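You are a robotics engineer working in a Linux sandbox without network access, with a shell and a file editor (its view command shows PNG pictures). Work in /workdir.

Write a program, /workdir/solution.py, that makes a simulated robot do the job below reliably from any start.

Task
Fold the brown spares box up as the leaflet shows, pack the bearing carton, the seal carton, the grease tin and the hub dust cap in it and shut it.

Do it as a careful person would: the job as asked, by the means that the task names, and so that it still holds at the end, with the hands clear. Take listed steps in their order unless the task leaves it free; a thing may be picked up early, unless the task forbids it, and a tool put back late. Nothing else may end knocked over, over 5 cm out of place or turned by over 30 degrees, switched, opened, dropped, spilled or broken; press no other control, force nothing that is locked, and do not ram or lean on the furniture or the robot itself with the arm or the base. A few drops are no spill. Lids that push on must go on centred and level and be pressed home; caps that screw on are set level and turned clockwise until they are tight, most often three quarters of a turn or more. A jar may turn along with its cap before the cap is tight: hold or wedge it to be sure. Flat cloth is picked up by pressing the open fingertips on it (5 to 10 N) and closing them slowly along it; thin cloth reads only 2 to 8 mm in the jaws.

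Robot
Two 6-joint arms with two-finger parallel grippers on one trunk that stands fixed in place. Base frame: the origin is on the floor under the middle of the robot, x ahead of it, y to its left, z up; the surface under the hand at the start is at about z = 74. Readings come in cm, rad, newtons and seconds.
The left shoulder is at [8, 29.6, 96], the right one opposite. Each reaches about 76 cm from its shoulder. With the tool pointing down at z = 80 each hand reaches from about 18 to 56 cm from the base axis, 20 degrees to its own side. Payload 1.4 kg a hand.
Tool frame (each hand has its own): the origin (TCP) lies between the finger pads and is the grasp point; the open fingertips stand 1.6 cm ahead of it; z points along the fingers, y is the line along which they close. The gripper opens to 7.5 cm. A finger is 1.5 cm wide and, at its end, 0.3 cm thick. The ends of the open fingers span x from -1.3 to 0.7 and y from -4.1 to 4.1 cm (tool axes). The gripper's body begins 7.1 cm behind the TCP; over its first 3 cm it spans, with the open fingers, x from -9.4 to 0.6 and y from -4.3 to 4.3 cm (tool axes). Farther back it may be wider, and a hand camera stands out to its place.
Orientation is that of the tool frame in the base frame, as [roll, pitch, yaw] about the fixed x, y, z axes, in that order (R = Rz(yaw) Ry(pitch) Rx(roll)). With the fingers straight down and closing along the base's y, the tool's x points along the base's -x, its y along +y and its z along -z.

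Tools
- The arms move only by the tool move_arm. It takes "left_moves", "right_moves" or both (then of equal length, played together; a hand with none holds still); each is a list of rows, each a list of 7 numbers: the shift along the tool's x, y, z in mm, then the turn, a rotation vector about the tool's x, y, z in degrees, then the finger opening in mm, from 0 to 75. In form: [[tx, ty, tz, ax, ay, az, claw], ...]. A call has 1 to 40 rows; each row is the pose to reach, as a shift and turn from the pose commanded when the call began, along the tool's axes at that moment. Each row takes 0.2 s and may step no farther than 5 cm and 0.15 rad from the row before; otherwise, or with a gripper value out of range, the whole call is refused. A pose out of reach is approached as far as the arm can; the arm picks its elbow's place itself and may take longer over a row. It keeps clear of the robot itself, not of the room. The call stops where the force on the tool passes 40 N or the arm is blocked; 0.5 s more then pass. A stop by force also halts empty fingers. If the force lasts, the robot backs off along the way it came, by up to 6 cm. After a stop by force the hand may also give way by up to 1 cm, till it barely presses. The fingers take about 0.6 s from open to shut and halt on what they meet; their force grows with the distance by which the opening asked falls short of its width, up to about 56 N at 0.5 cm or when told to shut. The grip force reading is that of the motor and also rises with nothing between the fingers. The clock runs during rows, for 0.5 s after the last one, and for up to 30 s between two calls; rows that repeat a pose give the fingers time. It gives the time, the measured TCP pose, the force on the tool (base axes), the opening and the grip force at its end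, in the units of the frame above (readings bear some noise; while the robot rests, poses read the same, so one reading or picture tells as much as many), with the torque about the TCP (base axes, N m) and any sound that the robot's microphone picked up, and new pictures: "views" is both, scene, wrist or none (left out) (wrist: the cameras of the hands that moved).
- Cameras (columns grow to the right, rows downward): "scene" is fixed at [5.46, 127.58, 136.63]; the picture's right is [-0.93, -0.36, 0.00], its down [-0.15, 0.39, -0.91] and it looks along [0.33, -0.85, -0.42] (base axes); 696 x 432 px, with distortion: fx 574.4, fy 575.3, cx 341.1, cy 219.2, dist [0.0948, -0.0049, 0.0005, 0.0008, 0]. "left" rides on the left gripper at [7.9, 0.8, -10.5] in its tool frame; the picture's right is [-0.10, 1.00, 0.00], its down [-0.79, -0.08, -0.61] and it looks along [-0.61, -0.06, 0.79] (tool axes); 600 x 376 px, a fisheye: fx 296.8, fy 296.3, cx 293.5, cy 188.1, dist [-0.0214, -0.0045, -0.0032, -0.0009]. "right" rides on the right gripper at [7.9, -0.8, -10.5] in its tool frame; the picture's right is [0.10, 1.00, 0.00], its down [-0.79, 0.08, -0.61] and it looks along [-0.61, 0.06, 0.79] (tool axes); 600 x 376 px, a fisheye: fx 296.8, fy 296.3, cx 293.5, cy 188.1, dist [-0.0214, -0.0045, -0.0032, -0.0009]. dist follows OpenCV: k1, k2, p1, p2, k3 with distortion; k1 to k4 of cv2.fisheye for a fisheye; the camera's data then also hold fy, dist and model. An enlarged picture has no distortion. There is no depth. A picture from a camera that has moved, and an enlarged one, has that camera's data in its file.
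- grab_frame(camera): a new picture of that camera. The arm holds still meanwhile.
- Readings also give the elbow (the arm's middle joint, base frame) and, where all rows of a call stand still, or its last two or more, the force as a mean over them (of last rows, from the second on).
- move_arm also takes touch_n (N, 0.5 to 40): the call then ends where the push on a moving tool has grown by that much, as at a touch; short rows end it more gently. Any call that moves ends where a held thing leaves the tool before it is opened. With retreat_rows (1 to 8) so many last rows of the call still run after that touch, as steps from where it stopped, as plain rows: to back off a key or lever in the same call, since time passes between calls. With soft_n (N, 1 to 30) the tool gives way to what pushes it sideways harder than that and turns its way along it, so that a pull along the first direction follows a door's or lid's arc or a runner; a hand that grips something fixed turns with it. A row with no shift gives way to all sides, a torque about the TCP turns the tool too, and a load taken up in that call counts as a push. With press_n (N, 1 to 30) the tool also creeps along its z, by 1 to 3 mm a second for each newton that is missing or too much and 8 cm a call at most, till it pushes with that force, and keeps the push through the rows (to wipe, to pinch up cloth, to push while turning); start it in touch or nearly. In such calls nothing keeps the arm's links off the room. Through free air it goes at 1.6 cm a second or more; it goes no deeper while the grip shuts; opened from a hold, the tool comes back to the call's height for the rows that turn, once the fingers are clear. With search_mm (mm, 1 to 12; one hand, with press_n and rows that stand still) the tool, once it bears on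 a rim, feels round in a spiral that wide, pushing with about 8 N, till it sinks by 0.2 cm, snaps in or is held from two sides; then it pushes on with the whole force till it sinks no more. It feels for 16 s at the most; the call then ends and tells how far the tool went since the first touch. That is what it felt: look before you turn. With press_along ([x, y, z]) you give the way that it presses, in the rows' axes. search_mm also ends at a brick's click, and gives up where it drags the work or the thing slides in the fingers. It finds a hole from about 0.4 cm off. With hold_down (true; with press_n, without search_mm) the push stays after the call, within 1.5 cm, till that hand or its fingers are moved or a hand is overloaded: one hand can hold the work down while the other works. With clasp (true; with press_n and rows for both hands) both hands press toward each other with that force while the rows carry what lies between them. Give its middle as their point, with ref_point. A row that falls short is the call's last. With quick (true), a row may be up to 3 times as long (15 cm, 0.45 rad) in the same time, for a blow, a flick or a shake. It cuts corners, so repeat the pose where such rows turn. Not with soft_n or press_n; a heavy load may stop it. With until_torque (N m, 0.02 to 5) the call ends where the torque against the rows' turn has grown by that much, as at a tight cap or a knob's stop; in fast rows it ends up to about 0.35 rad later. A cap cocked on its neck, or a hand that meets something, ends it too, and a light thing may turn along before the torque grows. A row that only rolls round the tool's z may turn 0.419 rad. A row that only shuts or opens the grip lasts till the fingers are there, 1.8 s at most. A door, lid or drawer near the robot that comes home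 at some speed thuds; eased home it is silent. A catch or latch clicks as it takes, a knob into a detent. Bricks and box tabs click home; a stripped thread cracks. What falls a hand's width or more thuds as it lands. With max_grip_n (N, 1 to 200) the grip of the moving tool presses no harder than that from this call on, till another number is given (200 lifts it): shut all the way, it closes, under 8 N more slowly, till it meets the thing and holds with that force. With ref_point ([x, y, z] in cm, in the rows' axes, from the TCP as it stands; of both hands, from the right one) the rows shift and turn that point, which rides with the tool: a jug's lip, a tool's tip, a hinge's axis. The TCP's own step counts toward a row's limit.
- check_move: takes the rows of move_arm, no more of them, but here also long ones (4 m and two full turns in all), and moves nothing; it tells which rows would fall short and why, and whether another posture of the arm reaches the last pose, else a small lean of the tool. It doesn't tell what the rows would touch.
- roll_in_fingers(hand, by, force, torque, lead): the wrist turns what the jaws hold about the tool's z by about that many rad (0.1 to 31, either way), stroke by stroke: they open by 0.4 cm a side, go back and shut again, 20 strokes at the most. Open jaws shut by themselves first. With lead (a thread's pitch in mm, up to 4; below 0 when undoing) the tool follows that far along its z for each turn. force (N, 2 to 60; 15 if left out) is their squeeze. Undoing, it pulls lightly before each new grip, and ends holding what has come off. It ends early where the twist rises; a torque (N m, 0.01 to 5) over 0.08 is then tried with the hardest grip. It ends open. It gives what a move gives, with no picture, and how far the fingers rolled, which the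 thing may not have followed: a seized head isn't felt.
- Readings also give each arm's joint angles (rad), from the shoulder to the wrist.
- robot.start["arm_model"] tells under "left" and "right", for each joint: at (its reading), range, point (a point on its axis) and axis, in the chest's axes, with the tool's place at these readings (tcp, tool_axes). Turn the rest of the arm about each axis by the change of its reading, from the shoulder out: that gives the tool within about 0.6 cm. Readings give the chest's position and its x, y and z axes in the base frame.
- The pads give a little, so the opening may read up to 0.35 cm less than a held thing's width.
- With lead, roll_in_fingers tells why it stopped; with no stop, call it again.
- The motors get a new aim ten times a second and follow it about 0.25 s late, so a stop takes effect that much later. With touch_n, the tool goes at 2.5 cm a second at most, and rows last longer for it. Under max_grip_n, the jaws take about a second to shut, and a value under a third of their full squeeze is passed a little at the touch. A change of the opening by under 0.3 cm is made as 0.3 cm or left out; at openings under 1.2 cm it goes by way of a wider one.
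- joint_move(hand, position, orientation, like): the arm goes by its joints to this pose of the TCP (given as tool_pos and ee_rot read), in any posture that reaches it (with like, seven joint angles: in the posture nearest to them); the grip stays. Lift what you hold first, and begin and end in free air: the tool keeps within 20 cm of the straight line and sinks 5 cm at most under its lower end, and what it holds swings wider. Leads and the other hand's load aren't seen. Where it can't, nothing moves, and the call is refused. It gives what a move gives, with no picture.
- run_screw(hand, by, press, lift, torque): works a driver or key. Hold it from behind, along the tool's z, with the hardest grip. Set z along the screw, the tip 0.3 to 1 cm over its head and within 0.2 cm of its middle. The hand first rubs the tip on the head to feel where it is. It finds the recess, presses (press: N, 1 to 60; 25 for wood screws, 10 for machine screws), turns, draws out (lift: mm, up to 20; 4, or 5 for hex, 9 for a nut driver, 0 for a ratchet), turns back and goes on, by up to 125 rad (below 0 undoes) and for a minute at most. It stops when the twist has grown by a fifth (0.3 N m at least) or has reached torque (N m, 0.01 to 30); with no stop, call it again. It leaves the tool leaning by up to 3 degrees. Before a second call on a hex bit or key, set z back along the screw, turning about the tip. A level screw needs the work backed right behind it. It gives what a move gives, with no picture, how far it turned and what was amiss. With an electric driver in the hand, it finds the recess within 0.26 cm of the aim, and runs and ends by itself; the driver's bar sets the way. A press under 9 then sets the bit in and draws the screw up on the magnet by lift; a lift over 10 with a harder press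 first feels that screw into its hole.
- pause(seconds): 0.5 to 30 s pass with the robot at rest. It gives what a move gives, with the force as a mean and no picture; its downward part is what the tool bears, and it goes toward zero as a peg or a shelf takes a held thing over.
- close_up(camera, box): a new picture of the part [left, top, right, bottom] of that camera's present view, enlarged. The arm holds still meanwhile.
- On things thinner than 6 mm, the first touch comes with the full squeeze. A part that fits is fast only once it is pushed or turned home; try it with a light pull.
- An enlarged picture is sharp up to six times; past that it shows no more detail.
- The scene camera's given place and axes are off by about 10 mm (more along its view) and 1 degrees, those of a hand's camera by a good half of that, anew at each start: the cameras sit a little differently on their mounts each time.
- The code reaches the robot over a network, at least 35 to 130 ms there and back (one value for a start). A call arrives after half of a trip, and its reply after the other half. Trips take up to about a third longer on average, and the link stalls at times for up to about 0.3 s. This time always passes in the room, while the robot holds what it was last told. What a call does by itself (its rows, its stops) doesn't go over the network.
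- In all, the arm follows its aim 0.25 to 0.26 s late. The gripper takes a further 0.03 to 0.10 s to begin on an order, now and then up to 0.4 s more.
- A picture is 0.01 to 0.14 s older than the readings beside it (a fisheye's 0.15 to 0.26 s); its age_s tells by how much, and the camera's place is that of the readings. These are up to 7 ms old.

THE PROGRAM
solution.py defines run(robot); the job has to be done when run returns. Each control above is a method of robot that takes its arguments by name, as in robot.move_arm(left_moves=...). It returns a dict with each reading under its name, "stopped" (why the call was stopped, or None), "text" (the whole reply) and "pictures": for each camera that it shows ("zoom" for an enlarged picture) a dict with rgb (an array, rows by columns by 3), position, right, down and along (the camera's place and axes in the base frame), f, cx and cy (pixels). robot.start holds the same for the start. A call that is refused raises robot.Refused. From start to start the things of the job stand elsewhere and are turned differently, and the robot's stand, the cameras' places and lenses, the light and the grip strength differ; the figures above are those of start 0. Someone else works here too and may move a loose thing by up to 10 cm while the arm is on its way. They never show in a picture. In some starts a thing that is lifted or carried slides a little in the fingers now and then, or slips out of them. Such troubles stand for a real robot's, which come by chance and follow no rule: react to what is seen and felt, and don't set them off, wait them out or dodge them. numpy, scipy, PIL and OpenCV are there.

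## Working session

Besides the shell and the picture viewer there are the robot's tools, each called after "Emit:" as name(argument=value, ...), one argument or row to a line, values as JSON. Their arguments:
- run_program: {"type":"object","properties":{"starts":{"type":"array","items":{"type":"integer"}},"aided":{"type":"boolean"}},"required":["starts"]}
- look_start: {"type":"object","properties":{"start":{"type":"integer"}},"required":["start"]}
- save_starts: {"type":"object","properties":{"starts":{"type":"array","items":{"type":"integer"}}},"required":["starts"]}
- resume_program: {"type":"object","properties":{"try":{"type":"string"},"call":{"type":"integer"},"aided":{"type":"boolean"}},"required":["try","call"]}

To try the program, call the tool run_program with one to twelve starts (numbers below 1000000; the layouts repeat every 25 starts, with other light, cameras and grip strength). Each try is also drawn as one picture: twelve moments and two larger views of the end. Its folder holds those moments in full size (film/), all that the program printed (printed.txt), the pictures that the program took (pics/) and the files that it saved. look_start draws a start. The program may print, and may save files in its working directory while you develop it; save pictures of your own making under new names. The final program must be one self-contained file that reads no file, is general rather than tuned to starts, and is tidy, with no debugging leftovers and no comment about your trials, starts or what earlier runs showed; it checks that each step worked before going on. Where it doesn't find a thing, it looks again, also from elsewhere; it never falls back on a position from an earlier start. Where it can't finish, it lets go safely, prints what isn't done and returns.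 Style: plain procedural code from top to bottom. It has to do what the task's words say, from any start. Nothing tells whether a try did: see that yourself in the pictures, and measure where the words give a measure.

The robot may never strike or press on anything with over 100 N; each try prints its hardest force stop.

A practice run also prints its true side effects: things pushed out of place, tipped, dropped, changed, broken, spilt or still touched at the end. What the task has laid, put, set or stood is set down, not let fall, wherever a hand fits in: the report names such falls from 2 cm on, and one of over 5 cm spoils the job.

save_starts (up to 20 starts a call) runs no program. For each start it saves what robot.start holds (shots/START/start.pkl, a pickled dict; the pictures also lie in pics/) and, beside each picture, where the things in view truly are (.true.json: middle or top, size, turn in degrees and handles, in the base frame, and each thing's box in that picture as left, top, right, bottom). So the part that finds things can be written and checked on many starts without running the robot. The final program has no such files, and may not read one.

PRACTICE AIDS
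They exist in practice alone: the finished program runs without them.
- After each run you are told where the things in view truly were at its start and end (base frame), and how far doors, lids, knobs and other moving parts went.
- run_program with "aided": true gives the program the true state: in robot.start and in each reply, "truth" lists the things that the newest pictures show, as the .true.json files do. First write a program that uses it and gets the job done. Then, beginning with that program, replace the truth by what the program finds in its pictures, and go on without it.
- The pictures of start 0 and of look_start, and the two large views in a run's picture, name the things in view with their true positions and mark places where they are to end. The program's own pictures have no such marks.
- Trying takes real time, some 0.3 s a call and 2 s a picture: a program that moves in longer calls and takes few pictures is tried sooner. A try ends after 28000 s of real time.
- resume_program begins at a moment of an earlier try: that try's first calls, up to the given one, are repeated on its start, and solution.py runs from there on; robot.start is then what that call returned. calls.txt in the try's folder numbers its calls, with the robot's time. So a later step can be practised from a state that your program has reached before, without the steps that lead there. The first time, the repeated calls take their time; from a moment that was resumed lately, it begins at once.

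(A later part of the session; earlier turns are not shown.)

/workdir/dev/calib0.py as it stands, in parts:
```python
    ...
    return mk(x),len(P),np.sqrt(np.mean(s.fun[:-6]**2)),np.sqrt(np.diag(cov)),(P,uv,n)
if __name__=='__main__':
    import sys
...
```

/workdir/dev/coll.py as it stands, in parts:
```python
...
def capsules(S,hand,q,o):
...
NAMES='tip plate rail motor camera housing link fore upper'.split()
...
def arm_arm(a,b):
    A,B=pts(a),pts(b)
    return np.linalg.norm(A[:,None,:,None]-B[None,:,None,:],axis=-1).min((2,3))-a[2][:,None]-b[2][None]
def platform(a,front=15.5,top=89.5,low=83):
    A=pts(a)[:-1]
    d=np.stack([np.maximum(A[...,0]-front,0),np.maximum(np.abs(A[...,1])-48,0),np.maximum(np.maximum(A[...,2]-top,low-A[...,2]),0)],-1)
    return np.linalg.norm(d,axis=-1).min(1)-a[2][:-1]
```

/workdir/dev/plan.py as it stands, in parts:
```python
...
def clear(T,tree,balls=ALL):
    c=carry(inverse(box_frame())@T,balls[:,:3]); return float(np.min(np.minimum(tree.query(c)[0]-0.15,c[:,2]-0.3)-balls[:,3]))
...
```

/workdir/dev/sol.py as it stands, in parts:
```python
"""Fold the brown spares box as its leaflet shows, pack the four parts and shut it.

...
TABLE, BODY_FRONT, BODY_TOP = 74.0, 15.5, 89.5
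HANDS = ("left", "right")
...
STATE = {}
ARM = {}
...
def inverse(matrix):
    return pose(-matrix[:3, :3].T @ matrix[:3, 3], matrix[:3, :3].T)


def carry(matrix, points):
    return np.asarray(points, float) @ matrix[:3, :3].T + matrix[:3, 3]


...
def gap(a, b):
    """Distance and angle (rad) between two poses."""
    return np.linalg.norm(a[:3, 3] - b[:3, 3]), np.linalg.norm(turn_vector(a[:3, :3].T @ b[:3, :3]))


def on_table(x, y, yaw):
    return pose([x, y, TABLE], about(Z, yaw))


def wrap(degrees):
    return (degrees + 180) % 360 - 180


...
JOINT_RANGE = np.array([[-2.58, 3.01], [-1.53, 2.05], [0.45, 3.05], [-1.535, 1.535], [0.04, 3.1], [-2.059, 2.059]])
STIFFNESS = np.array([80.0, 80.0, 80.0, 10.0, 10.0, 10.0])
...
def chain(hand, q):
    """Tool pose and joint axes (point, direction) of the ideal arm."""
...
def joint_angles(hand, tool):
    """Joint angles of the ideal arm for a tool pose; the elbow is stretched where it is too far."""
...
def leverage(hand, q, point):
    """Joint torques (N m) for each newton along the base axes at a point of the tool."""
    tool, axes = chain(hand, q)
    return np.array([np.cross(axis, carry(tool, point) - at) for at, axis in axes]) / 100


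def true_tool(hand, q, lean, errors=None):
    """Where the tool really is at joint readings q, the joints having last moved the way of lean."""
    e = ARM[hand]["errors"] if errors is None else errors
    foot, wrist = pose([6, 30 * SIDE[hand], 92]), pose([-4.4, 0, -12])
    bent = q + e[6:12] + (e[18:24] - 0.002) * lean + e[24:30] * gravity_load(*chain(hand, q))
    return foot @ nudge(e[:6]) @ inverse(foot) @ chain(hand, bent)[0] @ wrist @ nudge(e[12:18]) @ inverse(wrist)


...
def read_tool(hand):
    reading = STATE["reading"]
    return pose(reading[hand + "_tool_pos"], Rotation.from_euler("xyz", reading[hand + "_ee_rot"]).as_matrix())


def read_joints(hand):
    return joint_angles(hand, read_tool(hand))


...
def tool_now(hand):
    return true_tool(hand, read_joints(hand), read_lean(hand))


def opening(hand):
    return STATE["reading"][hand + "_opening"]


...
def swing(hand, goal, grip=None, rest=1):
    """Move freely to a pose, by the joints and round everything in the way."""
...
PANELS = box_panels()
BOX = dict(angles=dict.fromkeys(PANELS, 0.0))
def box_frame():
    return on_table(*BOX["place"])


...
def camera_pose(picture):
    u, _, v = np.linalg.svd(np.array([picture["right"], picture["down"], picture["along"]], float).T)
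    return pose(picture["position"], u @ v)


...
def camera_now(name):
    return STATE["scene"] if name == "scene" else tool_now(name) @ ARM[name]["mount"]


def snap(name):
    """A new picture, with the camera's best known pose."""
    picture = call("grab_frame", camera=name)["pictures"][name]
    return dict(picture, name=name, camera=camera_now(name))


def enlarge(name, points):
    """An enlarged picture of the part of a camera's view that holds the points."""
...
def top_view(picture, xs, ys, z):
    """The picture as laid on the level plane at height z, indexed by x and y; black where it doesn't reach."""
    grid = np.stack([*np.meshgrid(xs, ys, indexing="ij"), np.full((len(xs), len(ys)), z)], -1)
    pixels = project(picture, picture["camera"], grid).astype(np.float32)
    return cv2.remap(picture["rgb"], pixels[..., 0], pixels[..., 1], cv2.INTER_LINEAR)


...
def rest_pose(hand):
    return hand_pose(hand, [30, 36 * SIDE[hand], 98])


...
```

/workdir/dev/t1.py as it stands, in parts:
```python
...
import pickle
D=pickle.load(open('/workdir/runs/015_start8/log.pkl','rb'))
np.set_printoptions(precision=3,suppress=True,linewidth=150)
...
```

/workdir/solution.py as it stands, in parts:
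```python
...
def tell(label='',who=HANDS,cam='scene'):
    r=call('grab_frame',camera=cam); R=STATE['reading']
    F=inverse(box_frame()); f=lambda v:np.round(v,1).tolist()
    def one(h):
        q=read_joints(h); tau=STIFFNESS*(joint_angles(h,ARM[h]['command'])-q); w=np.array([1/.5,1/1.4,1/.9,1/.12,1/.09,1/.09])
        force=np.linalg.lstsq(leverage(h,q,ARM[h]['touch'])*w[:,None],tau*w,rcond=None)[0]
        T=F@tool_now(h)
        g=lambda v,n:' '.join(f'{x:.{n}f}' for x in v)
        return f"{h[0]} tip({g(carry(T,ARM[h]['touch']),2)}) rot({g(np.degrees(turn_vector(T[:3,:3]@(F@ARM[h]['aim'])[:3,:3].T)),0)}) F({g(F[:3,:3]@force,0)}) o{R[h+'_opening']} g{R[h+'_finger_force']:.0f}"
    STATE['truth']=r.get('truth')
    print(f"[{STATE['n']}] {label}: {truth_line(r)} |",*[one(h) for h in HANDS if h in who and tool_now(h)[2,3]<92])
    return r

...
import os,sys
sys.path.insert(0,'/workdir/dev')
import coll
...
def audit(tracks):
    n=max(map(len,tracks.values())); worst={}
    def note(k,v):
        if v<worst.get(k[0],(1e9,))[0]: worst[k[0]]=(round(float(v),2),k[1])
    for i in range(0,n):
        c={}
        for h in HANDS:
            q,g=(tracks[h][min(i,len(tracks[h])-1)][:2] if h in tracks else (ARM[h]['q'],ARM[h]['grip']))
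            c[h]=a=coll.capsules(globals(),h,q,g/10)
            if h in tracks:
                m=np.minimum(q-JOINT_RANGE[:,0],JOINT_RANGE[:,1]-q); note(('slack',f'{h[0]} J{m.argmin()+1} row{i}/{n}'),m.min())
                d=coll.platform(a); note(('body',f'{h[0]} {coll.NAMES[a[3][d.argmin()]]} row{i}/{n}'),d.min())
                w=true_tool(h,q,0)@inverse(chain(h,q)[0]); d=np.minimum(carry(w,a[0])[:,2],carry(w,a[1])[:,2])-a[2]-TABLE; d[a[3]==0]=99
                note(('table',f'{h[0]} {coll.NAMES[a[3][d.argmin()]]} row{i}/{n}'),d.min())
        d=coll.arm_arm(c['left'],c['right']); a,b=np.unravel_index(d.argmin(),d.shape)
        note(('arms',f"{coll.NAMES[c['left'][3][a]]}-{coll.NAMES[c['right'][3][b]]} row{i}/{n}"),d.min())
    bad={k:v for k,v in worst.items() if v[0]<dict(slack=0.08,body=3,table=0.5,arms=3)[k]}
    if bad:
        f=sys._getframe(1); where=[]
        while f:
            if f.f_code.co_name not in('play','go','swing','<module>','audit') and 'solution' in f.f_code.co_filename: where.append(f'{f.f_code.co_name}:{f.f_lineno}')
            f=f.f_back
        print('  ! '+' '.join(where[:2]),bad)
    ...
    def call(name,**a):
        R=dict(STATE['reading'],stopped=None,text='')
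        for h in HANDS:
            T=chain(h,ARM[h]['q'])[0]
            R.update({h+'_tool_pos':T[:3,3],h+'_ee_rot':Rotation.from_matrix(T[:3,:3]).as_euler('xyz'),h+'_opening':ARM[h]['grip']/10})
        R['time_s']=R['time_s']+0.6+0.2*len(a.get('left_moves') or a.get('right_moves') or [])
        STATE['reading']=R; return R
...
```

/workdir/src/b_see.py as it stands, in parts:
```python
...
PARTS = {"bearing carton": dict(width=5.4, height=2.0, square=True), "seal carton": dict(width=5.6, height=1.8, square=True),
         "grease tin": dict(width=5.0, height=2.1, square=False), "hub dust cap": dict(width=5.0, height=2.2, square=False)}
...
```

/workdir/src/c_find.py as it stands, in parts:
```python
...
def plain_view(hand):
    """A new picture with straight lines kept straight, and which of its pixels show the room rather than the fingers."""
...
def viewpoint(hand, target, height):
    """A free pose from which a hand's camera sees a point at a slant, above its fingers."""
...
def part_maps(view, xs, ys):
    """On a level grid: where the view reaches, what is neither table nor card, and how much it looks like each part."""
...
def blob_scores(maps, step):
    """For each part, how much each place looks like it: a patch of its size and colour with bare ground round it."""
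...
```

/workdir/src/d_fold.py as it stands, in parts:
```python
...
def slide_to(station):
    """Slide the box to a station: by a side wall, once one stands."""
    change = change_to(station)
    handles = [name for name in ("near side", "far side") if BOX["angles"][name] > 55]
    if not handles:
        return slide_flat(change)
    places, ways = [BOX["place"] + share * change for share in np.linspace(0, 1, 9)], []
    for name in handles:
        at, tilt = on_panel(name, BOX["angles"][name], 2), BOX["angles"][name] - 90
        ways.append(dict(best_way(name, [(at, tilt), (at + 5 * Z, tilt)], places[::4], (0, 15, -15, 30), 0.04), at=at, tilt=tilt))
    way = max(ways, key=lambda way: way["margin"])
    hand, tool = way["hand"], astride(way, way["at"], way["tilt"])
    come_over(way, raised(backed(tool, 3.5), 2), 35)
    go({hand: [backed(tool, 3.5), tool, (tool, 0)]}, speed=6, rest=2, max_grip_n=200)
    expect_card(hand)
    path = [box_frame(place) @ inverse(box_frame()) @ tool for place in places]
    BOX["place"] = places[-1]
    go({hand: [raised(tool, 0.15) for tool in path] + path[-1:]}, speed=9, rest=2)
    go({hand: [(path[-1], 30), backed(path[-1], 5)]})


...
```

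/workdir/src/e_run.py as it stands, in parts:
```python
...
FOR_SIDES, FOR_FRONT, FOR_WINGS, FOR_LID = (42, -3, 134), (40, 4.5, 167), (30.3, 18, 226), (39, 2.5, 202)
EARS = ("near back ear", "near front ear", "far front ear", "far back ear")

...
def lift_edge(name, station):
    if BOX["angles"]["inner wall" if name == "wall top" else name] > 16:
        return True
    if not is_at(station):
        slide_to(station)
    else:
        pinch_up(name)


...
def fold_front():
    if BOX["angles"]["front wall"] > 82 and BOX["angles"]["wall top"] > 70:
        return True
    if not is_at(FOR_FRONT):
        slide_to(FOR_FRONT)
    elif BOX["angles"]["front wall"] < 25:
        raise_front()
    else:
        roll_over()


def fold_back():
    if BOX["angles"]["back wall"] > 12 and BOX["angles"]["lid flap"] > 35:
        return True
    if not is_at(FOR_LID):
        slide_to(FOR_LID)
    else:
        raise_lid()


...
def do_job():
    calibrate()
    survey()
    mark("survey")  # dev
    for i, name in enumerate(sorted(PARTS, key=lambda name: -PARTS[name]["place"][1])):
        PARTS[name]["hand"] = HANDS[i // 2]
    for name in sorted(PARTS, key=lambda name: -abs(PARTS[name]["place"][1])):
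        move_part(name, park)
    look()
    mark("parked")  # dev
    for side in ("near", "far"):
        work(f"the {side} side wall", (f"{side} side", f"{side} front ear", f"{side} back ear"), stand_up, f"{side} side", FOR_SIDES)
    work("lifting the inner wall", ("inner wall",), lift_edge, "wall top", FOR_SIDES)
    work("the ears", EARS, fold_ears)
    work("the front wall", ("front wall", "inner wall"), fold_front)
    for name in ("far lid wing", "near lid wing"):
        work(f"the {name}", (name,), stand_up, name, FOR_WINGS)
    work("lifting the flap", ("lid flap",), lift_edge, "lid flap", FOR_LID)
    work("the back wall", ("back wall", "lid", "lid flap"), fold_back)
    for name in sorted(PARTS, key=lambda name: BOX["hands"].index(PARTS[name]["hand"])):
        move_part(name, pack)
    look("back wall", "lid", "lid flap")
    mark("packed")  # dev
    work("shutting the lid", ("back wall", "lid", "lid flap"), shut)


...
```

```bash
cd /workdir && cp dev/dbg.py dev/src_ctx6/dbg.py && sed -i '/mark(.*# dev$/d' src/e_run.py && cat > dev/dbg.py <<'EOF'

# ---- development hooks
import pickle, time, os, sys, builtins, json, traceback, glob
DRY=os.environ.get('DRY')
LOG=[]; MARKS={}; SKIP=[]; TRUE={}; SEEN=[]
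_out=open('out.txt','w')
def print(*a,**k):
    builtins.print(*a,file=sys.stdout if DRY else _out,flush=True)
def _copy(x): return pickle.loads(pickle.dumps(x))
_call=call
def call(name,**a):
    STATE['n']=STATE.get('n',0)+1
    r=_call(name,**a)
    for l in r.get('text','').splitlines():
        if 'heard' in l: print('  ~',STATE['n'],l[:120])
    for x in r.get('truth') or []: TRUE[x['name']]=dict(x,n=STATE['n'])
    LOG.append(dict(n=STATE['n'],name=name,args=a,r=r,aim={h:ARM[h]['aim'] for h in HANDS},cmd={h:ARM[h]['command'] for h in HANDS},tool={h:tool_now(h) for h in HANDS},cams={c:camera_now(c) for c in ('scene',)+HANDS} if 'mount' in ARM['right'] else None,box=_copy(BOX)))
    return r
def _state():
    s={k:v for k,v in STATE.items() if k!='robot'}; s['reading']={k:v for k,v in s['reading'].items() if k!='pictures'}
    return _copy(dict(ARM={h:{k:v for k,v in ARM[h].items() if k!='unwarp'} for h in HANDS},BOX=BOX,PARTS=PARTS,STATE=s))
def mark(name):
    STATE['stage']=name; MARKS[STATE.get('n',0)]=_state()
def restore(robot,run,n):
    d=pickle.load(open(glob.glob(f'/workdir/runs/{run}*')[0]+'/marks.pkl','rb')); m=d['marks'][n]
    ARM.update(m['ARM']); BOX.update(m['BOX']); STATE.update(m['STATE']); PARTS.update(m['PARTS']); STATE['robot']=robot
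    robot.start['pictures']=d['pictures']; SKIP[:]=[STATE['stage']]; MARKS.update({k:v for k,v in d['marks'].items() if k<=n})
def save():
    pickle.dump(dict(marks=MARKS,pictures=STATE['robot'].start['pictures']),open('marks.pkl','wb'))
    pickle.dump(dict(log=LOG,seen=SEEN,start=STATE['robot'].start,**_state()),open('log.pkl','wb'))
SHORT={'near front ear':'nFe','far front ear':'fFe','near back ear':'nBe','far back ear':'fBe','near side':'nS','far side':'fS','front wall':'F','wall top':'top','inner wall':'inn','back wall':'B','lid':'lid','lid flap':'flap','far lid wing':'fW','near lid wing':'nW'}
def true_name(name):
    a,b=('right','left')[::BOX['mirror']]
    return 'brown spares box '+name.replace('near',a).replace('far',b)
def true_box(age=12):
    t=TRUE.get('brown spares box'); n=STATE['n']
    place=np.array([*t['centre'][:2],t['yaw']]) if t and n-t['n']<age else None
    return place,{k:TRUE[true_name(k)]['now'] for k in SHORT if true_name(k) in TRUE and n-TRUE[true_name(k)]['n']<age}
def truth_line(age=1):
    place,ang=true_box(age); t=TRUE.get('brown spares box')
    return (f"box {place[0]},{place[1]},{place[2]:.0f} "+(f"tilt {t['tilt']} " if t['tilt'] else '') if place is not None else '')+' '.join(f'{SHORT[k]}={v:.0f}' for k,v in ang.items() if abs(v)>3 and abs(v-BOX['angles'][k])>3)
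def gauge():
    if 'gauge' not in STATE:
        t=true_box(999)[0]
        STATE['gauge']=np.eye(4) if t is None else on_table(*BOX['place'])@inverse(on_table(*t))
        print('gauge',np.round(BOX['place']-t,1) if t is not None else None)
    return STATE['gauge']
def gauged(p):
    F=gauge()@on_table(*p); return np.array([F[0,3],F[1,3],np.degrees(np.arctan2(F[1,0],F[0,0]))])
def _pack(v): return {k:x for k,x in v.items() if k!='signs'}
def judge(views,names,place,angles,share):
    t,ang=true_box(); t=None if t is None else gauged(t)
    SEEN.append(dict(kind='box',n=STATE['n'],views=[_pack(v) for v in views],names=names,before=_copy(BOX),parts=_copy(PARTS),place=place,angles=angles,true=(t,ang)))
    e='' if t is None else 'err %.1f,%.1f,%.1f'%(*(place-t)[:2],wrap(place[2]-t[2]))
    print(f"[{STATE['n']}] t{STATE['reading']['time_s']:.0f} {STATE.get('stage')}: {place[0]:.1f},{place[1]:.1f},{wrap(place[2]):.0f} {e} sh {share:.2f}",' '.join(f"{SHORT[k]}={angles[k]:.0f}({ang.get(k,np.nan):.0f})" for k in SHORT if k in names or abs(angles[k]-ang.get(k,angles[k]))>7))
def judge_part(name,view,place,score,quality):
    t=TRUE.get(name); t=gauged([*t['centre'][:2],t['yaw']]) if t and t['n']==STATE['n'] else None
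    SEEN.append(dict(kind='part',n=STATE['n'],views=[view],name=name,before=_copy(BOX),parts=_copy(PARTS),place=place,true=t))
    e='' if t is None else 'err %.1f,%.1f,%.0f'%(*(place-t)[:2],(place[2]-t[2]+45)%90-45 if PARTS[name]['square'] else 0)
    print(f"[{STATE['n']}] {name} {place[0]:.1f},{place[1]:.1f} {e} score {score:.2f} q {quality:.2f}")
def show(name,w):
    print('  way',name,*([w['hand'],w['toward'].astype(int).tolist()[:2],w['lean'],w['shift']] if 'hand' in w else []),round(w['margin'],1))
def tell(label='',who=HANDS,cam='scene'):
    if not STATE.get('verbose',VERBOSE): return
    r=call('grab_frame',camera=cam); R=STATE['reading']
    F=inverse(box_frame())
    def one(h):
        q=read_joints(h); tau=STIFFNESS*(joint_angles(h,ARM[h]['command'])-q); w=np.array([1/.5,1/1.4,1/.9,1/.12,1/.09,1/.09])
        force=np.linalg.lstsq(leverage(h,q,ARM[h]['touch'])*w[:,None],tau*w,rcond=None)[0]
        T=F@tool_now(h)
        g=lambda v,n:' '.join(f'{x:.{n}f}' for x in v)
        return f"{h[0]} tip({g(carry(T,ARM[h]['touch']),1)}) F({g(F[:3,:3]@force,0)}) o{R[h+'_opening']}"
    print(f"    ({STATE['n']}) {label}: {truth_line()} |",*[one(h) for h in HANDS if h in who and tool_now(h)[2,3]<92])
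    return r
VERBOSE=True
def peek(hand,at,r=2.0):
    return enlarge(hand,carry(box_frame(),[np.add(at,[a,b,c]) for a in(-r,r) for b in(-r,r) for c in (-r/2,r/2)]))
if DRY:
    sys.path.insert(0,'/workdir/dev')
    import coll
    def audit(tracks):
        n=max(map(len,tracks.values())); worst={}
        def note(k,v):
            if v<worst.get(k[0],(1e9,))[0]: worst[k[0]]=(round(float(v),2),k[1])
        for i in range(0,n):
            c={}
            for h in HANDS:
                q,g=(tracks[h][min(i,len(tracks[h])-1)][:2] if h in tracks else (ARM[h]['q'],ARM[h]['grip']))
                c[h]=a=coll.capsules(globals(),h,q,g/10)
                if h in tracks:
                    m=np.minimum(q-JOINT_RANGE[:,0],JOINT_RANGE[:,1]-q); note(('slack',f'{h[0]} J{m.argmin()+1} row{i}/{n}'),m.min())
                    d=coll.platform(a); note(('body',f'{h[0]} {coll.NAMES[a[3][d.argmin()]]} row{i}/{n}'),d.min())
                    w=true_tool(h,q,0)@inverse(chain(h,q)[0]); d=np.minimum(carry(w,a[0])[:,2],carry(w,a[1])[:,2])-a[2]-TABLE; d[a[3]==0]=99
                    note(('table',f'{h[0]} {coll.NAMES[a[3][d.argmin()]]} row{i}/{n}'),d.min())
            d=coll.arm_arm(c['left'],c['right']); a,b=np.unravel_index(d.argmin(),d.shape)
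            note(('arms',f"{coll.NAMES[c['left'][3][a]]}-{coll.NAMES[c['right'][3][b]]} row{i}/{n}"),d.min())
        bad={k:v for k,v in worst.items() if v[0]<dict(slack=0.015,body=1.5,table=0.2,arms=1.5)[k]}
        if bad:
            f=sys._getframe(1); where=[]
            while f:
                if f.f_code.co_name not in('play','go','swing','<module>','audit') and 'solution' in f.f_code.co_filename: where.append(f'{f.f_code.co_name}:{f.f_lineno}')
                f=f.f_back
            print('  ! '+' '.join(where[:2]),bad)
    _play=play
    def play(tracks,**o):
        audit(tracks); return _play(tracks,**o)
    def call(name,**a):
        R=dict(STATE['reading'],stopped=None,text=''); STATE['n']=STATE.get('n',0)+1
        for h in HANDS:
            T=chain(h,ARM[h]['q'])[0]
            R.update({h+'_tool_pos':T[:3,3],h+'_ee_rot':Rotation.from_matrix(T[:3,:3]).as_euler('xyz'),h+'_opening':ARM[h]['grip']/10})
        R['time_s']=R['time_s']+0.6+0.2*len(a.get('left_moves') or a.get('right_moves') or [])
        STATE['clicks']=2
        STATE['reading']=R; return R
    tell=peek=snap=save=check_box=expect_card=lambda *a,**k:None
    holds=sight_part=lambda *a:True
    def _things():
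        o={}
        for f in glob.glob(f'/workdir/shots/{DRY}/pics/*.true.json'):
            t=json.load(open(f))
            for x in (t['things'] if isinstance(t,dict) else t): o[x['name']]=x
        return o
    def calibrate():
        t=_things()['brown spares box']
        BOX.update(angles=dict.fromkeys(PANELS,0.0),place=np.array([*t['centre'][:2],t['yaw']]))
        BOX["mirror"] = 1 if np.cos(np.radians(BOX["place"][2])) < 0 else -1
        BOX["hands"] = HANDS[::BOX["mirror"]]
        for h in HANDS:
            ARM[h]["mount"] = inverse(read_tool(h)) @ camera_pose(STATE["robot"].start["pictures"][h]); swing(h,rest_pose(h))
        STATE['gauge']=np.eye(4); print('box',BOX['place'],BOX['mirror'])
    def survey():
        for k,x in _things().items():
            if k in PARTS and 'place' not in PARTS[k]: PARTS[k]['place']=np.array([*x['centre'][:2],x['yaw']]); print(' ',k,PARTS[k]['place'])
        STATE['busy']=cKDTree([p['place'][:2] for p in PARTS.values()])
    def look(*names):
        for hand in sorted(HANDS, key=lambda hand: ARM[hand]["aim"][2, 3]):
            v=viewpoint(hand, carry(box_frame(), (0, 6, 3)), 30)
            if gap(v,rest_pose(hand))[0]<0.01: print('  ! no viewpoint',hand)
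            swing(hand, v, rest=2)
        print(f"[{STATE['n']}] t{STATE['reading']['time_s']:.0f} {STATE.get('stage')}",np.round(BOX['place'],1))
    _pinch_up=pinch_up
    def pinch_up(name):
        _pinch_up(name); BOX['angles']['inner wall' if name=='wall top' else name]=26
    _crease=crease
    def crease(name,force):
        _crease(name,force)
        for e in ('front','back'):
            if name.endswith('side'): BOX['angles'][name.replace('side',e+' ear')]=-15
def _skipping(f,after=None):
    def g(*a):
        if SKIP: return
        f(*a)
        if after: after()
    return g
calibrate=_skipping(calibrate,lambda:(gauge(),mark('survey')))
_survey=survey
def survey():
    if SKIP and SKIP[0]!='survey': return
    SKIP.clear(); _survey()
    for k in PARTS:
        if k in TRUE:
            e=PARTS[k]['place'][:2]-gauged([*TRUE[k]['centre'][:2],0])[:2]
            if np.abs(e).max()>1: print('  survey err',k,e.round(1))
look=_skipping(look)
_work=work
STOP=[]
def _staged(what,step):
    def marked(*a):
        mark(what)
        if what in STOP: raise KeyboardInterrupt
        return step(*a)
    return marked
def work(what,panels,step,*a):
    if SKIP and SKIP[0]!=what: return
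    SKIP.clear(); _work(what,panels,_staged(what,step),*a)
_move_part=move_part
def move_part(name,step):
    what=f'{step.__name__} {name}'
    if SKIP and SKIP[0]!=what: return
    SKIP.clear(); print(f"[{STATE['n']}]",what); _move_part(name,_staged(what,step))
_run=run; _start_arms=start_arms
RESUME=None
def start_arms(robot):
    if RESUME: restore(robot,*RESUME)
    else: _start_arms(robot)
def run(robot):
    t=time.process_time()
    try: _run(robot); tell('end')
    except KeyboardInterrupt: print('stopped at',STATE['stage'],STATE['n'])
    except Exception: print(traceback.format_exc()[-1500:])
    finally: save(); print('calls',STATE['n'],'t',round(STATE['reading']['time_s']),'cpu',round(time.process_time()-t))
EOF
cat > dev/dry <<'EOF'
#!/bin/bash
# dev/dry start [tail] [exp]: dry-run of the built program
cd /workdir; cat src/*.py dev/dbg.py ${3:-/dev/null} > /tmp/dry_solution_$1.py && cd /tmp && OMP_NUM_THREADS=1 OPENBLAS_NUM_THREADS=1 DRY=$1 python3 -c "
import runpy,types,pickle
g=runpy.run_path('/tmp/dry_solution_$1.py'); g['run'](types.SimpleNamespace(start=pickle.load(open('/workdir/shots/$1/start.pkl','rb'))))" 2>&1 | uniq | cut -c1-200 | tail -${2:-200}
EOF
cat > dev/build.sh <<'EOF'
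#!/bin/bash
# build.sh ['python lines']  -> solution.py with dev hooks ; build.sh final -> clean
cd /workdir
if [ "$1" = final ]; then cat src/*.py | grep -v "# dev$" > solution.py; else (cat src/*.py dev/dbg.py; if [ -f "$1" ]; then cat "$1"; else echo "$1"; fi) > solution.py; fi
python3 -m py_compile solution.py && cat src/*.py | grep -v "# dev$" > dev/sol.py
EOF
time dev/dry 8
```

```text
box [ 44.7   5.  176. ] 1
  bearing carton [  57.9   33.8 -130. ]
  seal carton [  35.3   32.  -110. ]
  grease tin [ 41.4 -41.4   3. ]
  hub dust cap [  50.4  -45.9 -155. ]
[2] park hub dust cap
  grip hub dust cap 3.0 0 12
  park hub dust cap 2.8 [ 46 -52]
[12] park grease tin
  grip grease tin 3.0 0 12
  park grease tin 2.8 [ 34 -48]
[22] park bearing carton
  grip bearing carton 3.0 -44 12
  park bearing carton 2.7 [48 48]
[33] park seal carton
  grip seal carton 3.0 -24 12
  park seal carton 2.7 [34 48]
[45] t93 park seal carton [ 44.7   5.  176. ]
  slide left (0, -17.7) 1
  slide right (-10.4, 26) 1
[53] t120 the near side wall [ 42.4  -1.8 140.3]
  slide left (0, -17.7) 1
  slide right (-10.4, 26) 1
[61] t143 the near side wall [ 42.1  -2.8 134.9]
  way near side right [0, -1] 0 -4 5.5
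[70] t168 the near side wall [ 42.1  -2.8 134.9]
  way near side right [0, -1] 15 4 3.7
[81] t205 the near side wall [ 42.1  -2.8 134.9]
  way far side right [0, -1] 0 -4 5.6
[90] t231 the far side wall [ 42.1  -2.8 134.9]
  way far side right [0, -1] 15 0 3.0
[101] t269 the far side wall [ 42.1  -2.8 134.9]
  way wall top left [-1, 0] 10 -2 4.6
[110] t294 lifting the inner wall [ 42.1  -2.8 134.9]
  way near side left [0, 1] 0 0 6.0
  way far side right [0, -1] 15 -4 5.0
[117] t319 the ears [ 40.    4.5 167. ]
  ear near back ear left -1 160
  ear near front ear left -1 152
  ear far front ear left 1 152
[136] t393 the ears [ 40.    4.5 167. ]
  ear far back ear right 1 160
[147] t432 the ears [ 40.    4.5 167. ]
  ! let_go:1086 raise_front:1300 {'arms': (1.44, 'housing-housing row6/7')}
[163] t475 the front wall [ 40.    4.5 167. ]
[179] t519 the front wall [ 40.    4.5 167. ]
  way near side left [0, 1] -15 4 3.6
  way far side left [0, 1] 15 -4 5.0
[186] t542 the far lid wing [ 30.3  18.  226. ]
  way far lid wing left [0, 1] 20 0 4.0
[195] t570 the far lid wing [ 30.3  18.  226. ]
  way far lid wing left [0, 1] 30 0 0.5
[206] t610 the far lid wing [ 30.3  18.  226. ]
  way near lid wing left [0, 1] 20 0 4.0
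[215] t637 the near lid wing [ 30.3  18.  226. ]
  way near lid wing left [0, 1] 15 -2 2.6
[226] t676 the near lid wing [ 30.3  18.  226. ]
  way near side right [0, 1] -15 4 3.6
  way far side left [0, 1] 0 -4 5.6
[233] t700 lifting the flap [ 39.    2.5 202. ]
  way lid flap right [-1, 0] 10 -2 4.8
[242] t723 lifting the flap [ 39.    2.5 202. ]
[264] t791 the back wall [ 39.    2.5 202. ]
[264] pack bearing carton
  grip bearing carton 3.0 0 12
[275] pack seal carton
  grip seal carton 3.0 0 12
[285] pack grease tin
  grip grease tin 3.0 0 12
[296] pack hub dust cap
  grip hub dust cap 3.0 0 12
[308] t905 pack hub dust cap [ 39.    2.5 202. ]
[320] t955 shutting the lid [ 39.    2.5 202. ]
The box is folded, packed and shut.
calls 322 t 962 cpu 33
real	0m34.425s
user	0m33.825s
sys	0m0.076s
```

```bash
cd /workdir && dev/build.sh '' && mkdir -p /tmp/dry && (for s in $(seq 0 24); do dev/dry $s > /tmp/dry/$s.txt; done > /dev/null 2>&1 &)
```

```text
(no output)
```

Emit:
run_program(
  starts=[8],
  aided=true,
)

```text
start 8: the program ran to its end; ended at 606 s after 264 calls; force stops 3, the hardest at 40 N; side effects: none; picture: runs/056_start8/film.png
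truly, at the start (base frame, cm): brown spares box middle [44.7, 5.0, 74.1], turned 176.0 degrees; bearing carton middle [57.9, 33.8, 75.0], turned -130.0 degrees; brown spares box inside top [44.7, 4.8, 74.3], turned 176.0 degrees; seal carton middle [35.3, 32.0, 74.9], turned -110.0 degrees; grease tin middle [41.4, -41.4, 75.1], turned 3.0 degrees; hub dust cap middle [50.4, -45.9, 75.1], turned -155.0 degrees; brown spares box right back ear middle [32.5, -5.9, 74.1], turned to 0.0 degrees (shut 90.0, open 0.0); brown spares box right lid wing middle [32.7, -17.7, 74.1], turned to 0.0 degrees (shut 90.0, open 0.0); brown spares box back wall middle [43.8, -6.8, 74.1], turned to -0.0 degrees (shut 90.0, open 0.0); brown spares box lid middle [43.0, -18.1, 74.1], turned to 0.0 degrees (shut 90.0, open 0.0); brown spares box right side middle [33.4, 5.8, 74.1], turned to 0.0 degrees (shut 90.0, open 0.0); brown spares box lid flap middle [42.2, -28.9, 74.1], turned to 0.0 degrees (shut 90.0, open 0.0); brown spares box left lid wing middle [53.2, -19.2, 74.1], turned to 0.0 degrees (shut 90.0, open 0.0); brown spares box left back ear middle [55.1, -7.6, 74.1], turned to 0.0 degrees (shut 90.0, open 0.0); brown spares box right front ear middle [34.3, 17.5, 74.1], turned to -0.0 degrees (shut 90.0, open 0.0); brown spares box left side middle [56.0, 4.1, 74.1], turned to 0.0 degrees (shut 90.0, open 0.0)
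truly, at the end (base frame, cm): brown spares box middle [44.7, 5.0, 74.1], turned 176.0 degrees; bearing carton middle [46.6, 47.7, 75.0], turned -68.0 degrees; brown spares box inside top [44.7, 4.8, 74.3], turned 176.0 degrees; seal carton middle [33.2, 48.0, 74.9], turned -57.0 degrees; grease tin middle [34.6, -47.6, 75.1], turned -11.0 degrees; hub dust cap middle [50.4, -45.9, 75.1], turned -155.0 degrees; brown spares box lid flap middle [42.2, -28.9, 74.1], turned to 0.0 degrees (shut 90.0, open 0.0); brown spares box right front ear middle [34.3, 17.5, 74.1], turned to -0.0 degrees (shut 90.0, open 0.0); brown spares box right lid wing middle [32.7, -17.7, 74.1], turned to 0.0 degrees (shut 90.0, open 0.0); brown spares box inner wall middle [46.0, 22.7, 74.1], turned to -0.0 degrees (shut 90.0, open 0.0); brown spares box wall top middle [45.8, 19.7, 74.1], turned to -0.0 degrees (shut 90.0, open 0.0); brown spares box lid middle [43.0, -18.1, 74.1], turned to 0.0 degrees (shut 90.0, open 0.0); brown spares box front wall middle [45.6, 16.7, 74.1], turned to -0.0 degrees (shut 90.0, open 0.0); brown spares box left lid wing middle [53.2, -19.2, 74.1], turned to 0.0 degrees (shut 90.0, open 0.0); brown spares box right side middle [33.4, 5.8, 74.1], turned to 0.0 degrees (shut 90.0, open 0.0); brown spares box right back ear middle [32.5, -5.9, 74.1], turned to 0.0 degrees (shut 90.0, open 0.0)
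truly, parts that move: brown spares box right back ear turns from 90 (shut) to 0 (open) degrees: 0 at the start, 0 to 0 on the way, 0 at the end; brown spares box right lid wing turns from 90 (shut) to 0 (open) degrees: 0 at the start, 0 to 0 on the way, 0 at the end; brown spares box back wall turns from 90 (shut) to 0 (open) degrees: -0 at the start, -0 to -0 on the way, -0 at the end; brown spares box lid turns from 90 (shut) to 0 (open) degrees: 0 at the start, 0 to 0 on the way, 0 at the end; brown spares box right side turns from 90 (shut) to 0 (open) degrees: 0 at the start, 0 to 0 on the way, 0 at the end; brown spares box lid flap turns from 90 (shut) to 0 (open) degrees: 0 at the start, 0 to 0 on the way, 0 at the end; brown spares box left lid wing turns from 90 (shut) to 0 (open) degrees: 0 at the start, 0 to 0 on the way, 0 at the end; brown spares box left back ear turns from 90 (shut) to 0 (open) degrees: 0 at the start, 0 to 0 on the way, 0 at the end
```

```bash
cd /workdir; dev/o
```

```text
/workdir/runs/056_start8
gauge [ 0.7 -0.1 -0.2]
  survey bearing carton [58.  33.6] 1.45 next 0.99
  survey seal carton [36.  31.2] 1.41 next 0.99
  survey grease tin [ 42.4 -41.2] 1.41 next 0.99
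  survey hub dust cap [ 72.  -26.8] 1.21 next 1.15
  survey err hub dust cap [21.1 19.2]
[64] park grease tin
[66] grease tin 42.4,-41.6 err 0.4,-0.1,0 score 1.50 q 1.00
  grip grease tin 3.0 0 12
[68] grease tin 42.4,-41.5 err 0.5,-0.1,0 score 1.49 q 0.99
  grip grease tin 3.0 0 12
  park grease tin 2.8 [ 36 -48]
[76] park bearing carton
[79] bearing carton 58.6,33.7 err -0.1,0.1,0 score 1.49 q 1.00
  grip bearing carton 3.0 -44 12
[81] bearing carton 58.9,33.6 err 0.2,-0.1,1 score 1.50 q 1.00
  grip bearing carton 3.0 -43 20
  park bearing carton 2.6 [48 48]
[89] park seal carton
[91] seal carton 36.1,31.9 err -0.0,-0.1,0 score 1.49 q 0.99
  grip seal carton 3.0 -24 12
[93] seal carton 36.0,31.9 err -0.1,-0.0,0 score 1.49 q 0.97
  grip seal carton 3.0 -24 12
  park seal carton 2.7 [34 48]
[101] park hub dust cap
[104] hub dust cap 72.8,-11.4 err 21.9,34.6,0 score 1.17 q 0.92
  grip hub dust cap -6.5 0 12
cut short: stopped in row 9 (right hand): the force on the tool passed its limit at 40 N (the readings are from after the stop); the commanded pose is now the measured one
Trying again: a move was cut short: stopped in row 9 (right hand): the force on the tool passed its limit at 40 N (the readings are from after the stop); the commanded pose is now the measured one.
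[113] t250 park hub dust cap: 45.3,4.9,176 err -0.1,0.0,0.2 sh 0.98 
  survey bearing carton [47.2 47.2] 1.33 next 0.99
  survey seal carton [33.2 46.8] 1.42 next 0.99
  survey grease tin [ 35.2 -47.2] 1.38 next 0.99
  survey hub dust cap [ 73.2 -26.8] 1.21 next 1.16
  survey err seal carton [-0.8 -1.1]
  survey err hub dust cap [22.3 19.2]
[134] hub dust cap 73.9,-11.2 err 23.0,34.8,0 score 1.17 q 0.95
  grip hub dust cap -6.5 0 12
[138] hub dust cap 76.6,-26.0 err 25.7,20.0,0 score 1.06 q 1.00
  grip hub dust cap -6.5 0 12
[142] hub dust cap 76.3,-11.7 err 25.4,34.3,0 score 1.07 q 0.98
  grip hub dust cap -6.5 0 12
[146] hub dust cap 79.4,-25.8 err 28.5,20.2,0 score 1.05 q 0.98
  grip hub dust cap -6.5 0 12
[150] hub dust cap 78.2,-11.7 err 27.3,34.4,0 score 1.08 q 0.98
  grip hub dust cap -6.5 0 12
cut short: stopped in row 9 (right hand): the force on the tool passed its limit at 40 N (the readings are from after the stop); the commanded pose is now the measured one
Trying again: a move was cut short: stopped in row 9 (right hand): the force on the tool passed its limit at 40 N (the readings are from after the stop); the commanded pose is now the measured one.
[159] t385 park hub dust cap: 45.3,4.9,176 err -0.1,0.0,0.2 sh 0.98 
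  survey bearing carton [47.2 47.2] 1.33 next 0.98
  survey seal carton [33.2 46.8] 1.41 next 0.98
  survey grease tin [ 35.6 -47.2] 1.37 next 0.98
  survey hub dust cap [ 81.2 -26.4] 1.15 next 1.11
  survey err seal carton [-0.8 -1.1]
  survey err hub dust cap [30.3 19.6]
[180] hub dust cap 79.2,-11.6 err 28.3,34.4,0 score 1.16 q 0.99
  grip hub dust cap -6.5 0 12
[184] hub dust cap 83.5,-24.8 err 32.6,21.2,0 score 1.05 q 0.97
  grip hub dust cap -6.5 0 12
  route right spare -0.9 ends 4.9 -5.6
Trying again: the right hand is at the end of its reach.
the right hand is at the end of its reach
the right hand is at the end of its reach
[189] t458 park hub dust cap: 45.3,4.8,176 err -0.1,-0.1,0.5 sh 0.98 
  survey bearing carton [47.2 47.2] 1.32 next 0.98
  survey seal carton [33.2 46.8] 1.42 next 0.98
  survey grease tin [ 35.6 -47.2] 1.36 next 0.98
  survey hub dust cap [ 82. -26.] 1.15 next 1.12
  survey err seal carton [-0.8 -1.1]
  survey err hub dust cap [31.1 20. ]
[210] hub dust cap 80.4,-11.4 err 29.5,34.6,0 score 1.16 q 0.96
  grip hub dust cap -6.5 0 12
  route right spare -1.5 ends 1.9 -4.6
Trying again: the right hand is at the end of its reach.
the right hand is at the end of its reach
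the right hand is at the end of its reach
[215] t513 park hub dust cap: 45.3,4.9,176 err -0.1,-0.0,0.5 sh 0.98 
  survey bearing carton [47.2 47.2] 1.32 next 0.98
  survey seal carton [33.2 46.8] 1.42 next 0.98
  survey grease tin [ 35.6 -47.2] 1.37 next 0.98
  survey hub dust cap [ 82.  -25.6] 1.12 next 1.10
  survey err seal carton [-0.8 -1.1]
  survey err hub dust cap [31.1 20.4]
[236] hub dust cap 93.5,-25.1 err 42.6,20.9,0 score 1.16 q 1.00
  grip hub dust cap -6.5 0 12
  route right spare -0.8 ends 1.9 -5.6
cut short: stopped in row 14 (right hand): the force on the tool passed its limit at 40 N (the readings are from after the stop); the commanded pose is now the measured one
Trying again: a move was cut short: stopped in row 14 (right hand): the force on the tool passed its limit at 40 N (the readings are from after the stop); the commanded pose is now the measured one.
[244] t571 park hub dust cap: 45.3,4.8,176 err -0.1,-0.1,0.2 sh 0.98 
  survey bearing carton [47.2 47.2] 1.32 next 0.98
  survey seal carton [33.6 46.8] 1.42 next 0.98
  survey grease tin [ 35.6 -47.2] 1.37 next 0.98
  survey hub dust cap [ 82.4 -26. ] 1.13 next 1.11
  survey err seal carton [-0.4 -1.1]
  survey err hub dust cap [31.5 20. ]
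Not finished: the hub dust cap could not be moved.
    (264) end: box 44.7,5.0,176  |
calls 264 t 606 cpu 39
```

```bash
cd /workdir && dev/z 4 420 45 66 left,right
```

```text
9 (789, 1680, 3)
```

View /tmp/a.png

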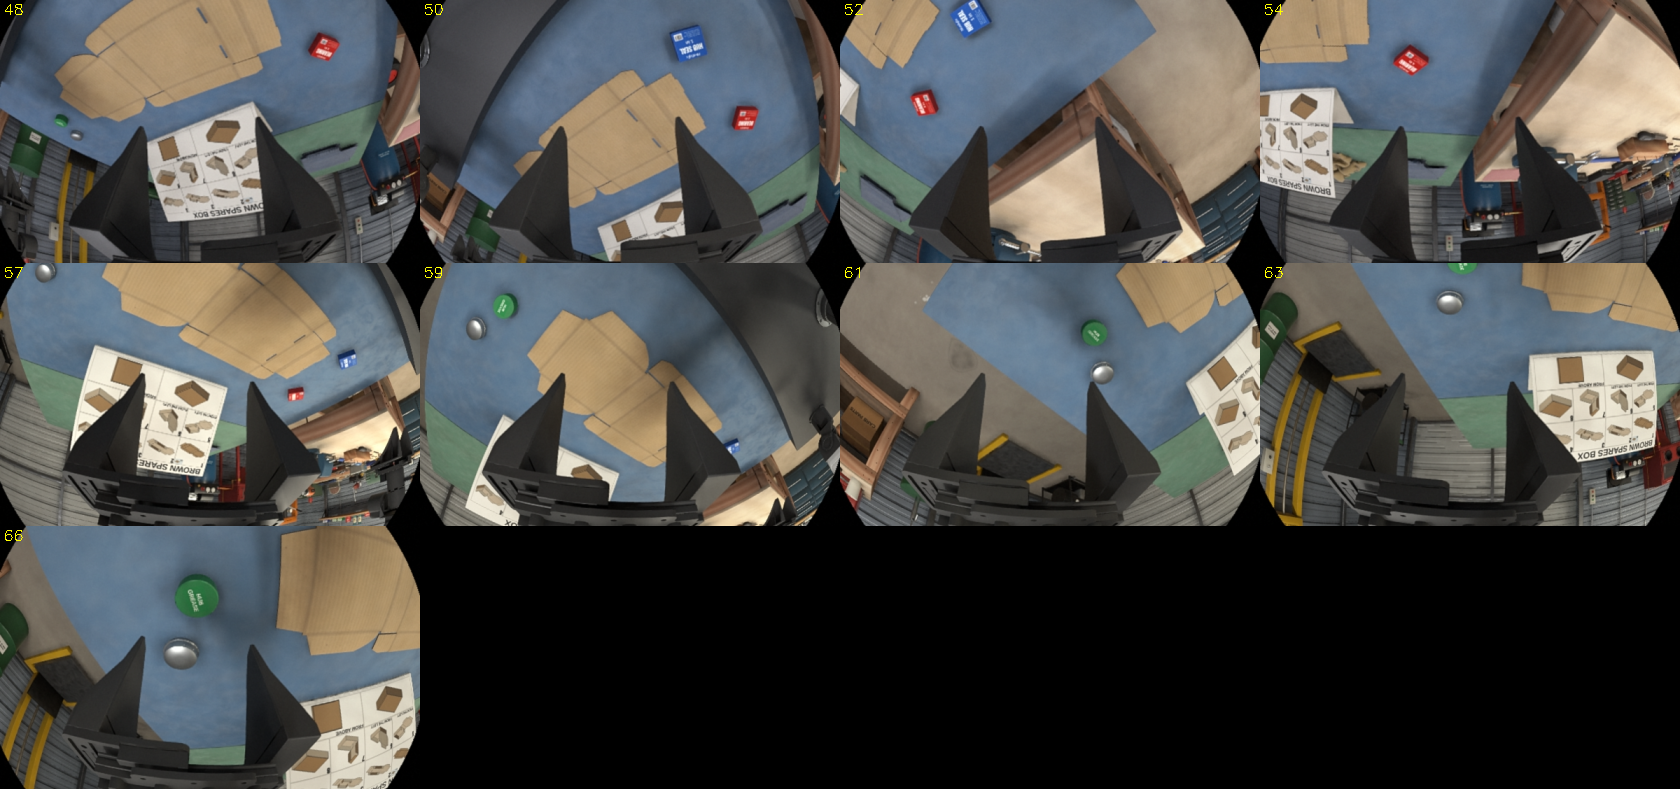

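```bash
cd /workdir && cat > dev/maps.py <<'EOF'
"""offline: survey maps of a run"""
import sys,pickle,glob,numpy as np,cv2
sys.path.insert(0,'/workdir/dev')
import sol
from sol import *
def load(run): return pickle.load(open(glob.glob(f'/workdir/runs/{run}*')[0]+'/log.pkl','rb'))
def views_of(d,first,last):
    out=[]
    for h in HANDS: ARM[h]=dict(d['ARM'][h])
    for e in d['log']:
        if first<=e['n']<=last and e['name']=='grab_frame' and e['args']['camera'] in HANDS:
            h=e['args']['camera']; STATE['reading']=e['r'] if h+'_opening' in e['r'] else last_r
            sol.snap=lambda hand:dict(e['r']['pictures'][h],camera=e['cams'][h])
            out.append(plain_view(h))
        if 'time_s' in e['r']: last_r=e['r']
    return out
if __name__=='__main__':
    d=load(sys.argv[1]); V=views_of(d,int(sys.argv[2]),int(sys.argv[3]))
    xs, ys = np.arange(14, 90, 0.4), np.arange(-76, 76, 0.4)
    M=[part_maps(v,xs,ys) for v in V]
    free=sum(m[0] for m in M); w=np.maximum(free,1)
    rgb=sum(top_view(v,xs,ys,TABLE+1.5)*m[0][...,None] for v,m in zip(V,M))/w[...,None]
    g=lambda a:np.repeat(np.clip(a,0,1)[...,None]*255,3,2)
    S=blob_scores(M,0.4)
    ims=[rgb,g(sum(m[1] for m in M)/w),g(free/6),g(S['hub dust cap']/1.5)]
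    im=np.vstack([np.hstack([i[::-1,::-1] for i in ims[:2]]),np.hstack([i[::-1,::-1] for i in ims[2:]])]).astype(np.uint8)
    cv2.imwrite('/tmp/a.png',cv2.resize(im,None,fx=2,fy=2)[...,::-1])
EOF
python3 dev/maps.py 056 45 64; python3 - <<'EOF'
import json,glob,numpy as np
for s in range(25):
    o={}
    for f in glob.glob(f'/workdir/shots/{s}/pics/*.true.json'):
        t=json.load(open(f))
        for x in (t['things'] if isinstance(t,dict) else t): o[x['name']]=x
    print(s,*[f"{k[:4]} {v['centre'][0]:.0f},{v['centre'][1]:.0f}" for k,v in o.items() if not k.startswith('brown spares box ') and 'centre' in v], o['brown spares box']['yaw'])
EOF
```

```text
0 brow 43,16 bear 41,53 seal 52,57 grea 69,-26 hub  63,-16 174.0
1 brow 42,-11 bear 33,29 seal 55,21 grea 31,-33 hub  67,-37 27.0
2 brow 50,15 bear 67,44 seal 29,16 grea 62,-21 hub  26,-20 164.0
3 brow 46,10 bear 48,46 seal 30,34 grea 46,-40 hub  34,-33 -175.0
4 brow 52,-14 bear 55,42 seal 42,23 grea 52,-50 hub  34,-32 41.0
5 brow 48,-1 bear 29,4 seal 61,22 grea 49,-44 hub  31,-35 -167.0
6 brow 47,-10 bear 27,23 seal 71,27 grea 45,-43 hub  30,-33 6.0
7 brow 52,12 bear 37,48 seal 66,36 grea 37,-27 hub  26,1 174.0
8 brow 45,5 bear 58,34 seal 35,32 grea 41,-41 hub  50,-46 176.0
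9 brow 51,8 bear 48,41 seal 61,32 grea 50,-37 hub  41,-34 164.0
10 brow 42,8 bear 32,48 seal 53,36 grea 66,-23 hub  47,-36 19.0
11 brow 48,4 bear 44,34 seal 42,45 grea 65,-38 hub  33,-23 -169.0
12 brow 48,-1 bear 75,21 seal 34,28 grea 27,-10 hub  33,-44 -164.0
13 brow 38,-11 bear 36,20 seal 36,29 grea 65,-39 hub  61,-57 -32.0
14 brow 49,5 bear 60,36 seal 43,43 grea 34,-13 hub  34,-23 -163.0
15 brow 47,-5 bear 29,15 seal 65,27 grea 57,-33 hub  56,-54 152.0
16 brow 45,6 bear 59,43 seal 35,38 grea 64,-28 hub  38,-38 168.0
17 brow 49,-6 bear 63,34 seal 39,36 grea 44,-51 hub  38,-28 -155.0
18 brow 43,3 bear 46,28 seal 28,28 grea 68,-38 hub  40,-38 -156.0
19 brow 51,7 bear 72,33 seal 30,18 grea 49,-38 hub  56,-28 153.0
20 brow 50,10 bear 26,36 seal 56,52 grea 24,-17 hub  46,-37 -169.0
21 brow 46,13 bear 55,39 seal 65,49 grea 56,-25 hub  45,-26 158.0
22 brow 41,-0 bear 69,28 seal 60,41 grea 65,-43 hub  40,-35 -143.0
23 brow 50,9 bear 28,41 seal 42,36 grea 35,-26 hub  27,-9 -177.0
24 brow 42,-3 bear 32,26 seal 47,29 grea 44,-31 hub  58,-23 140.0
```

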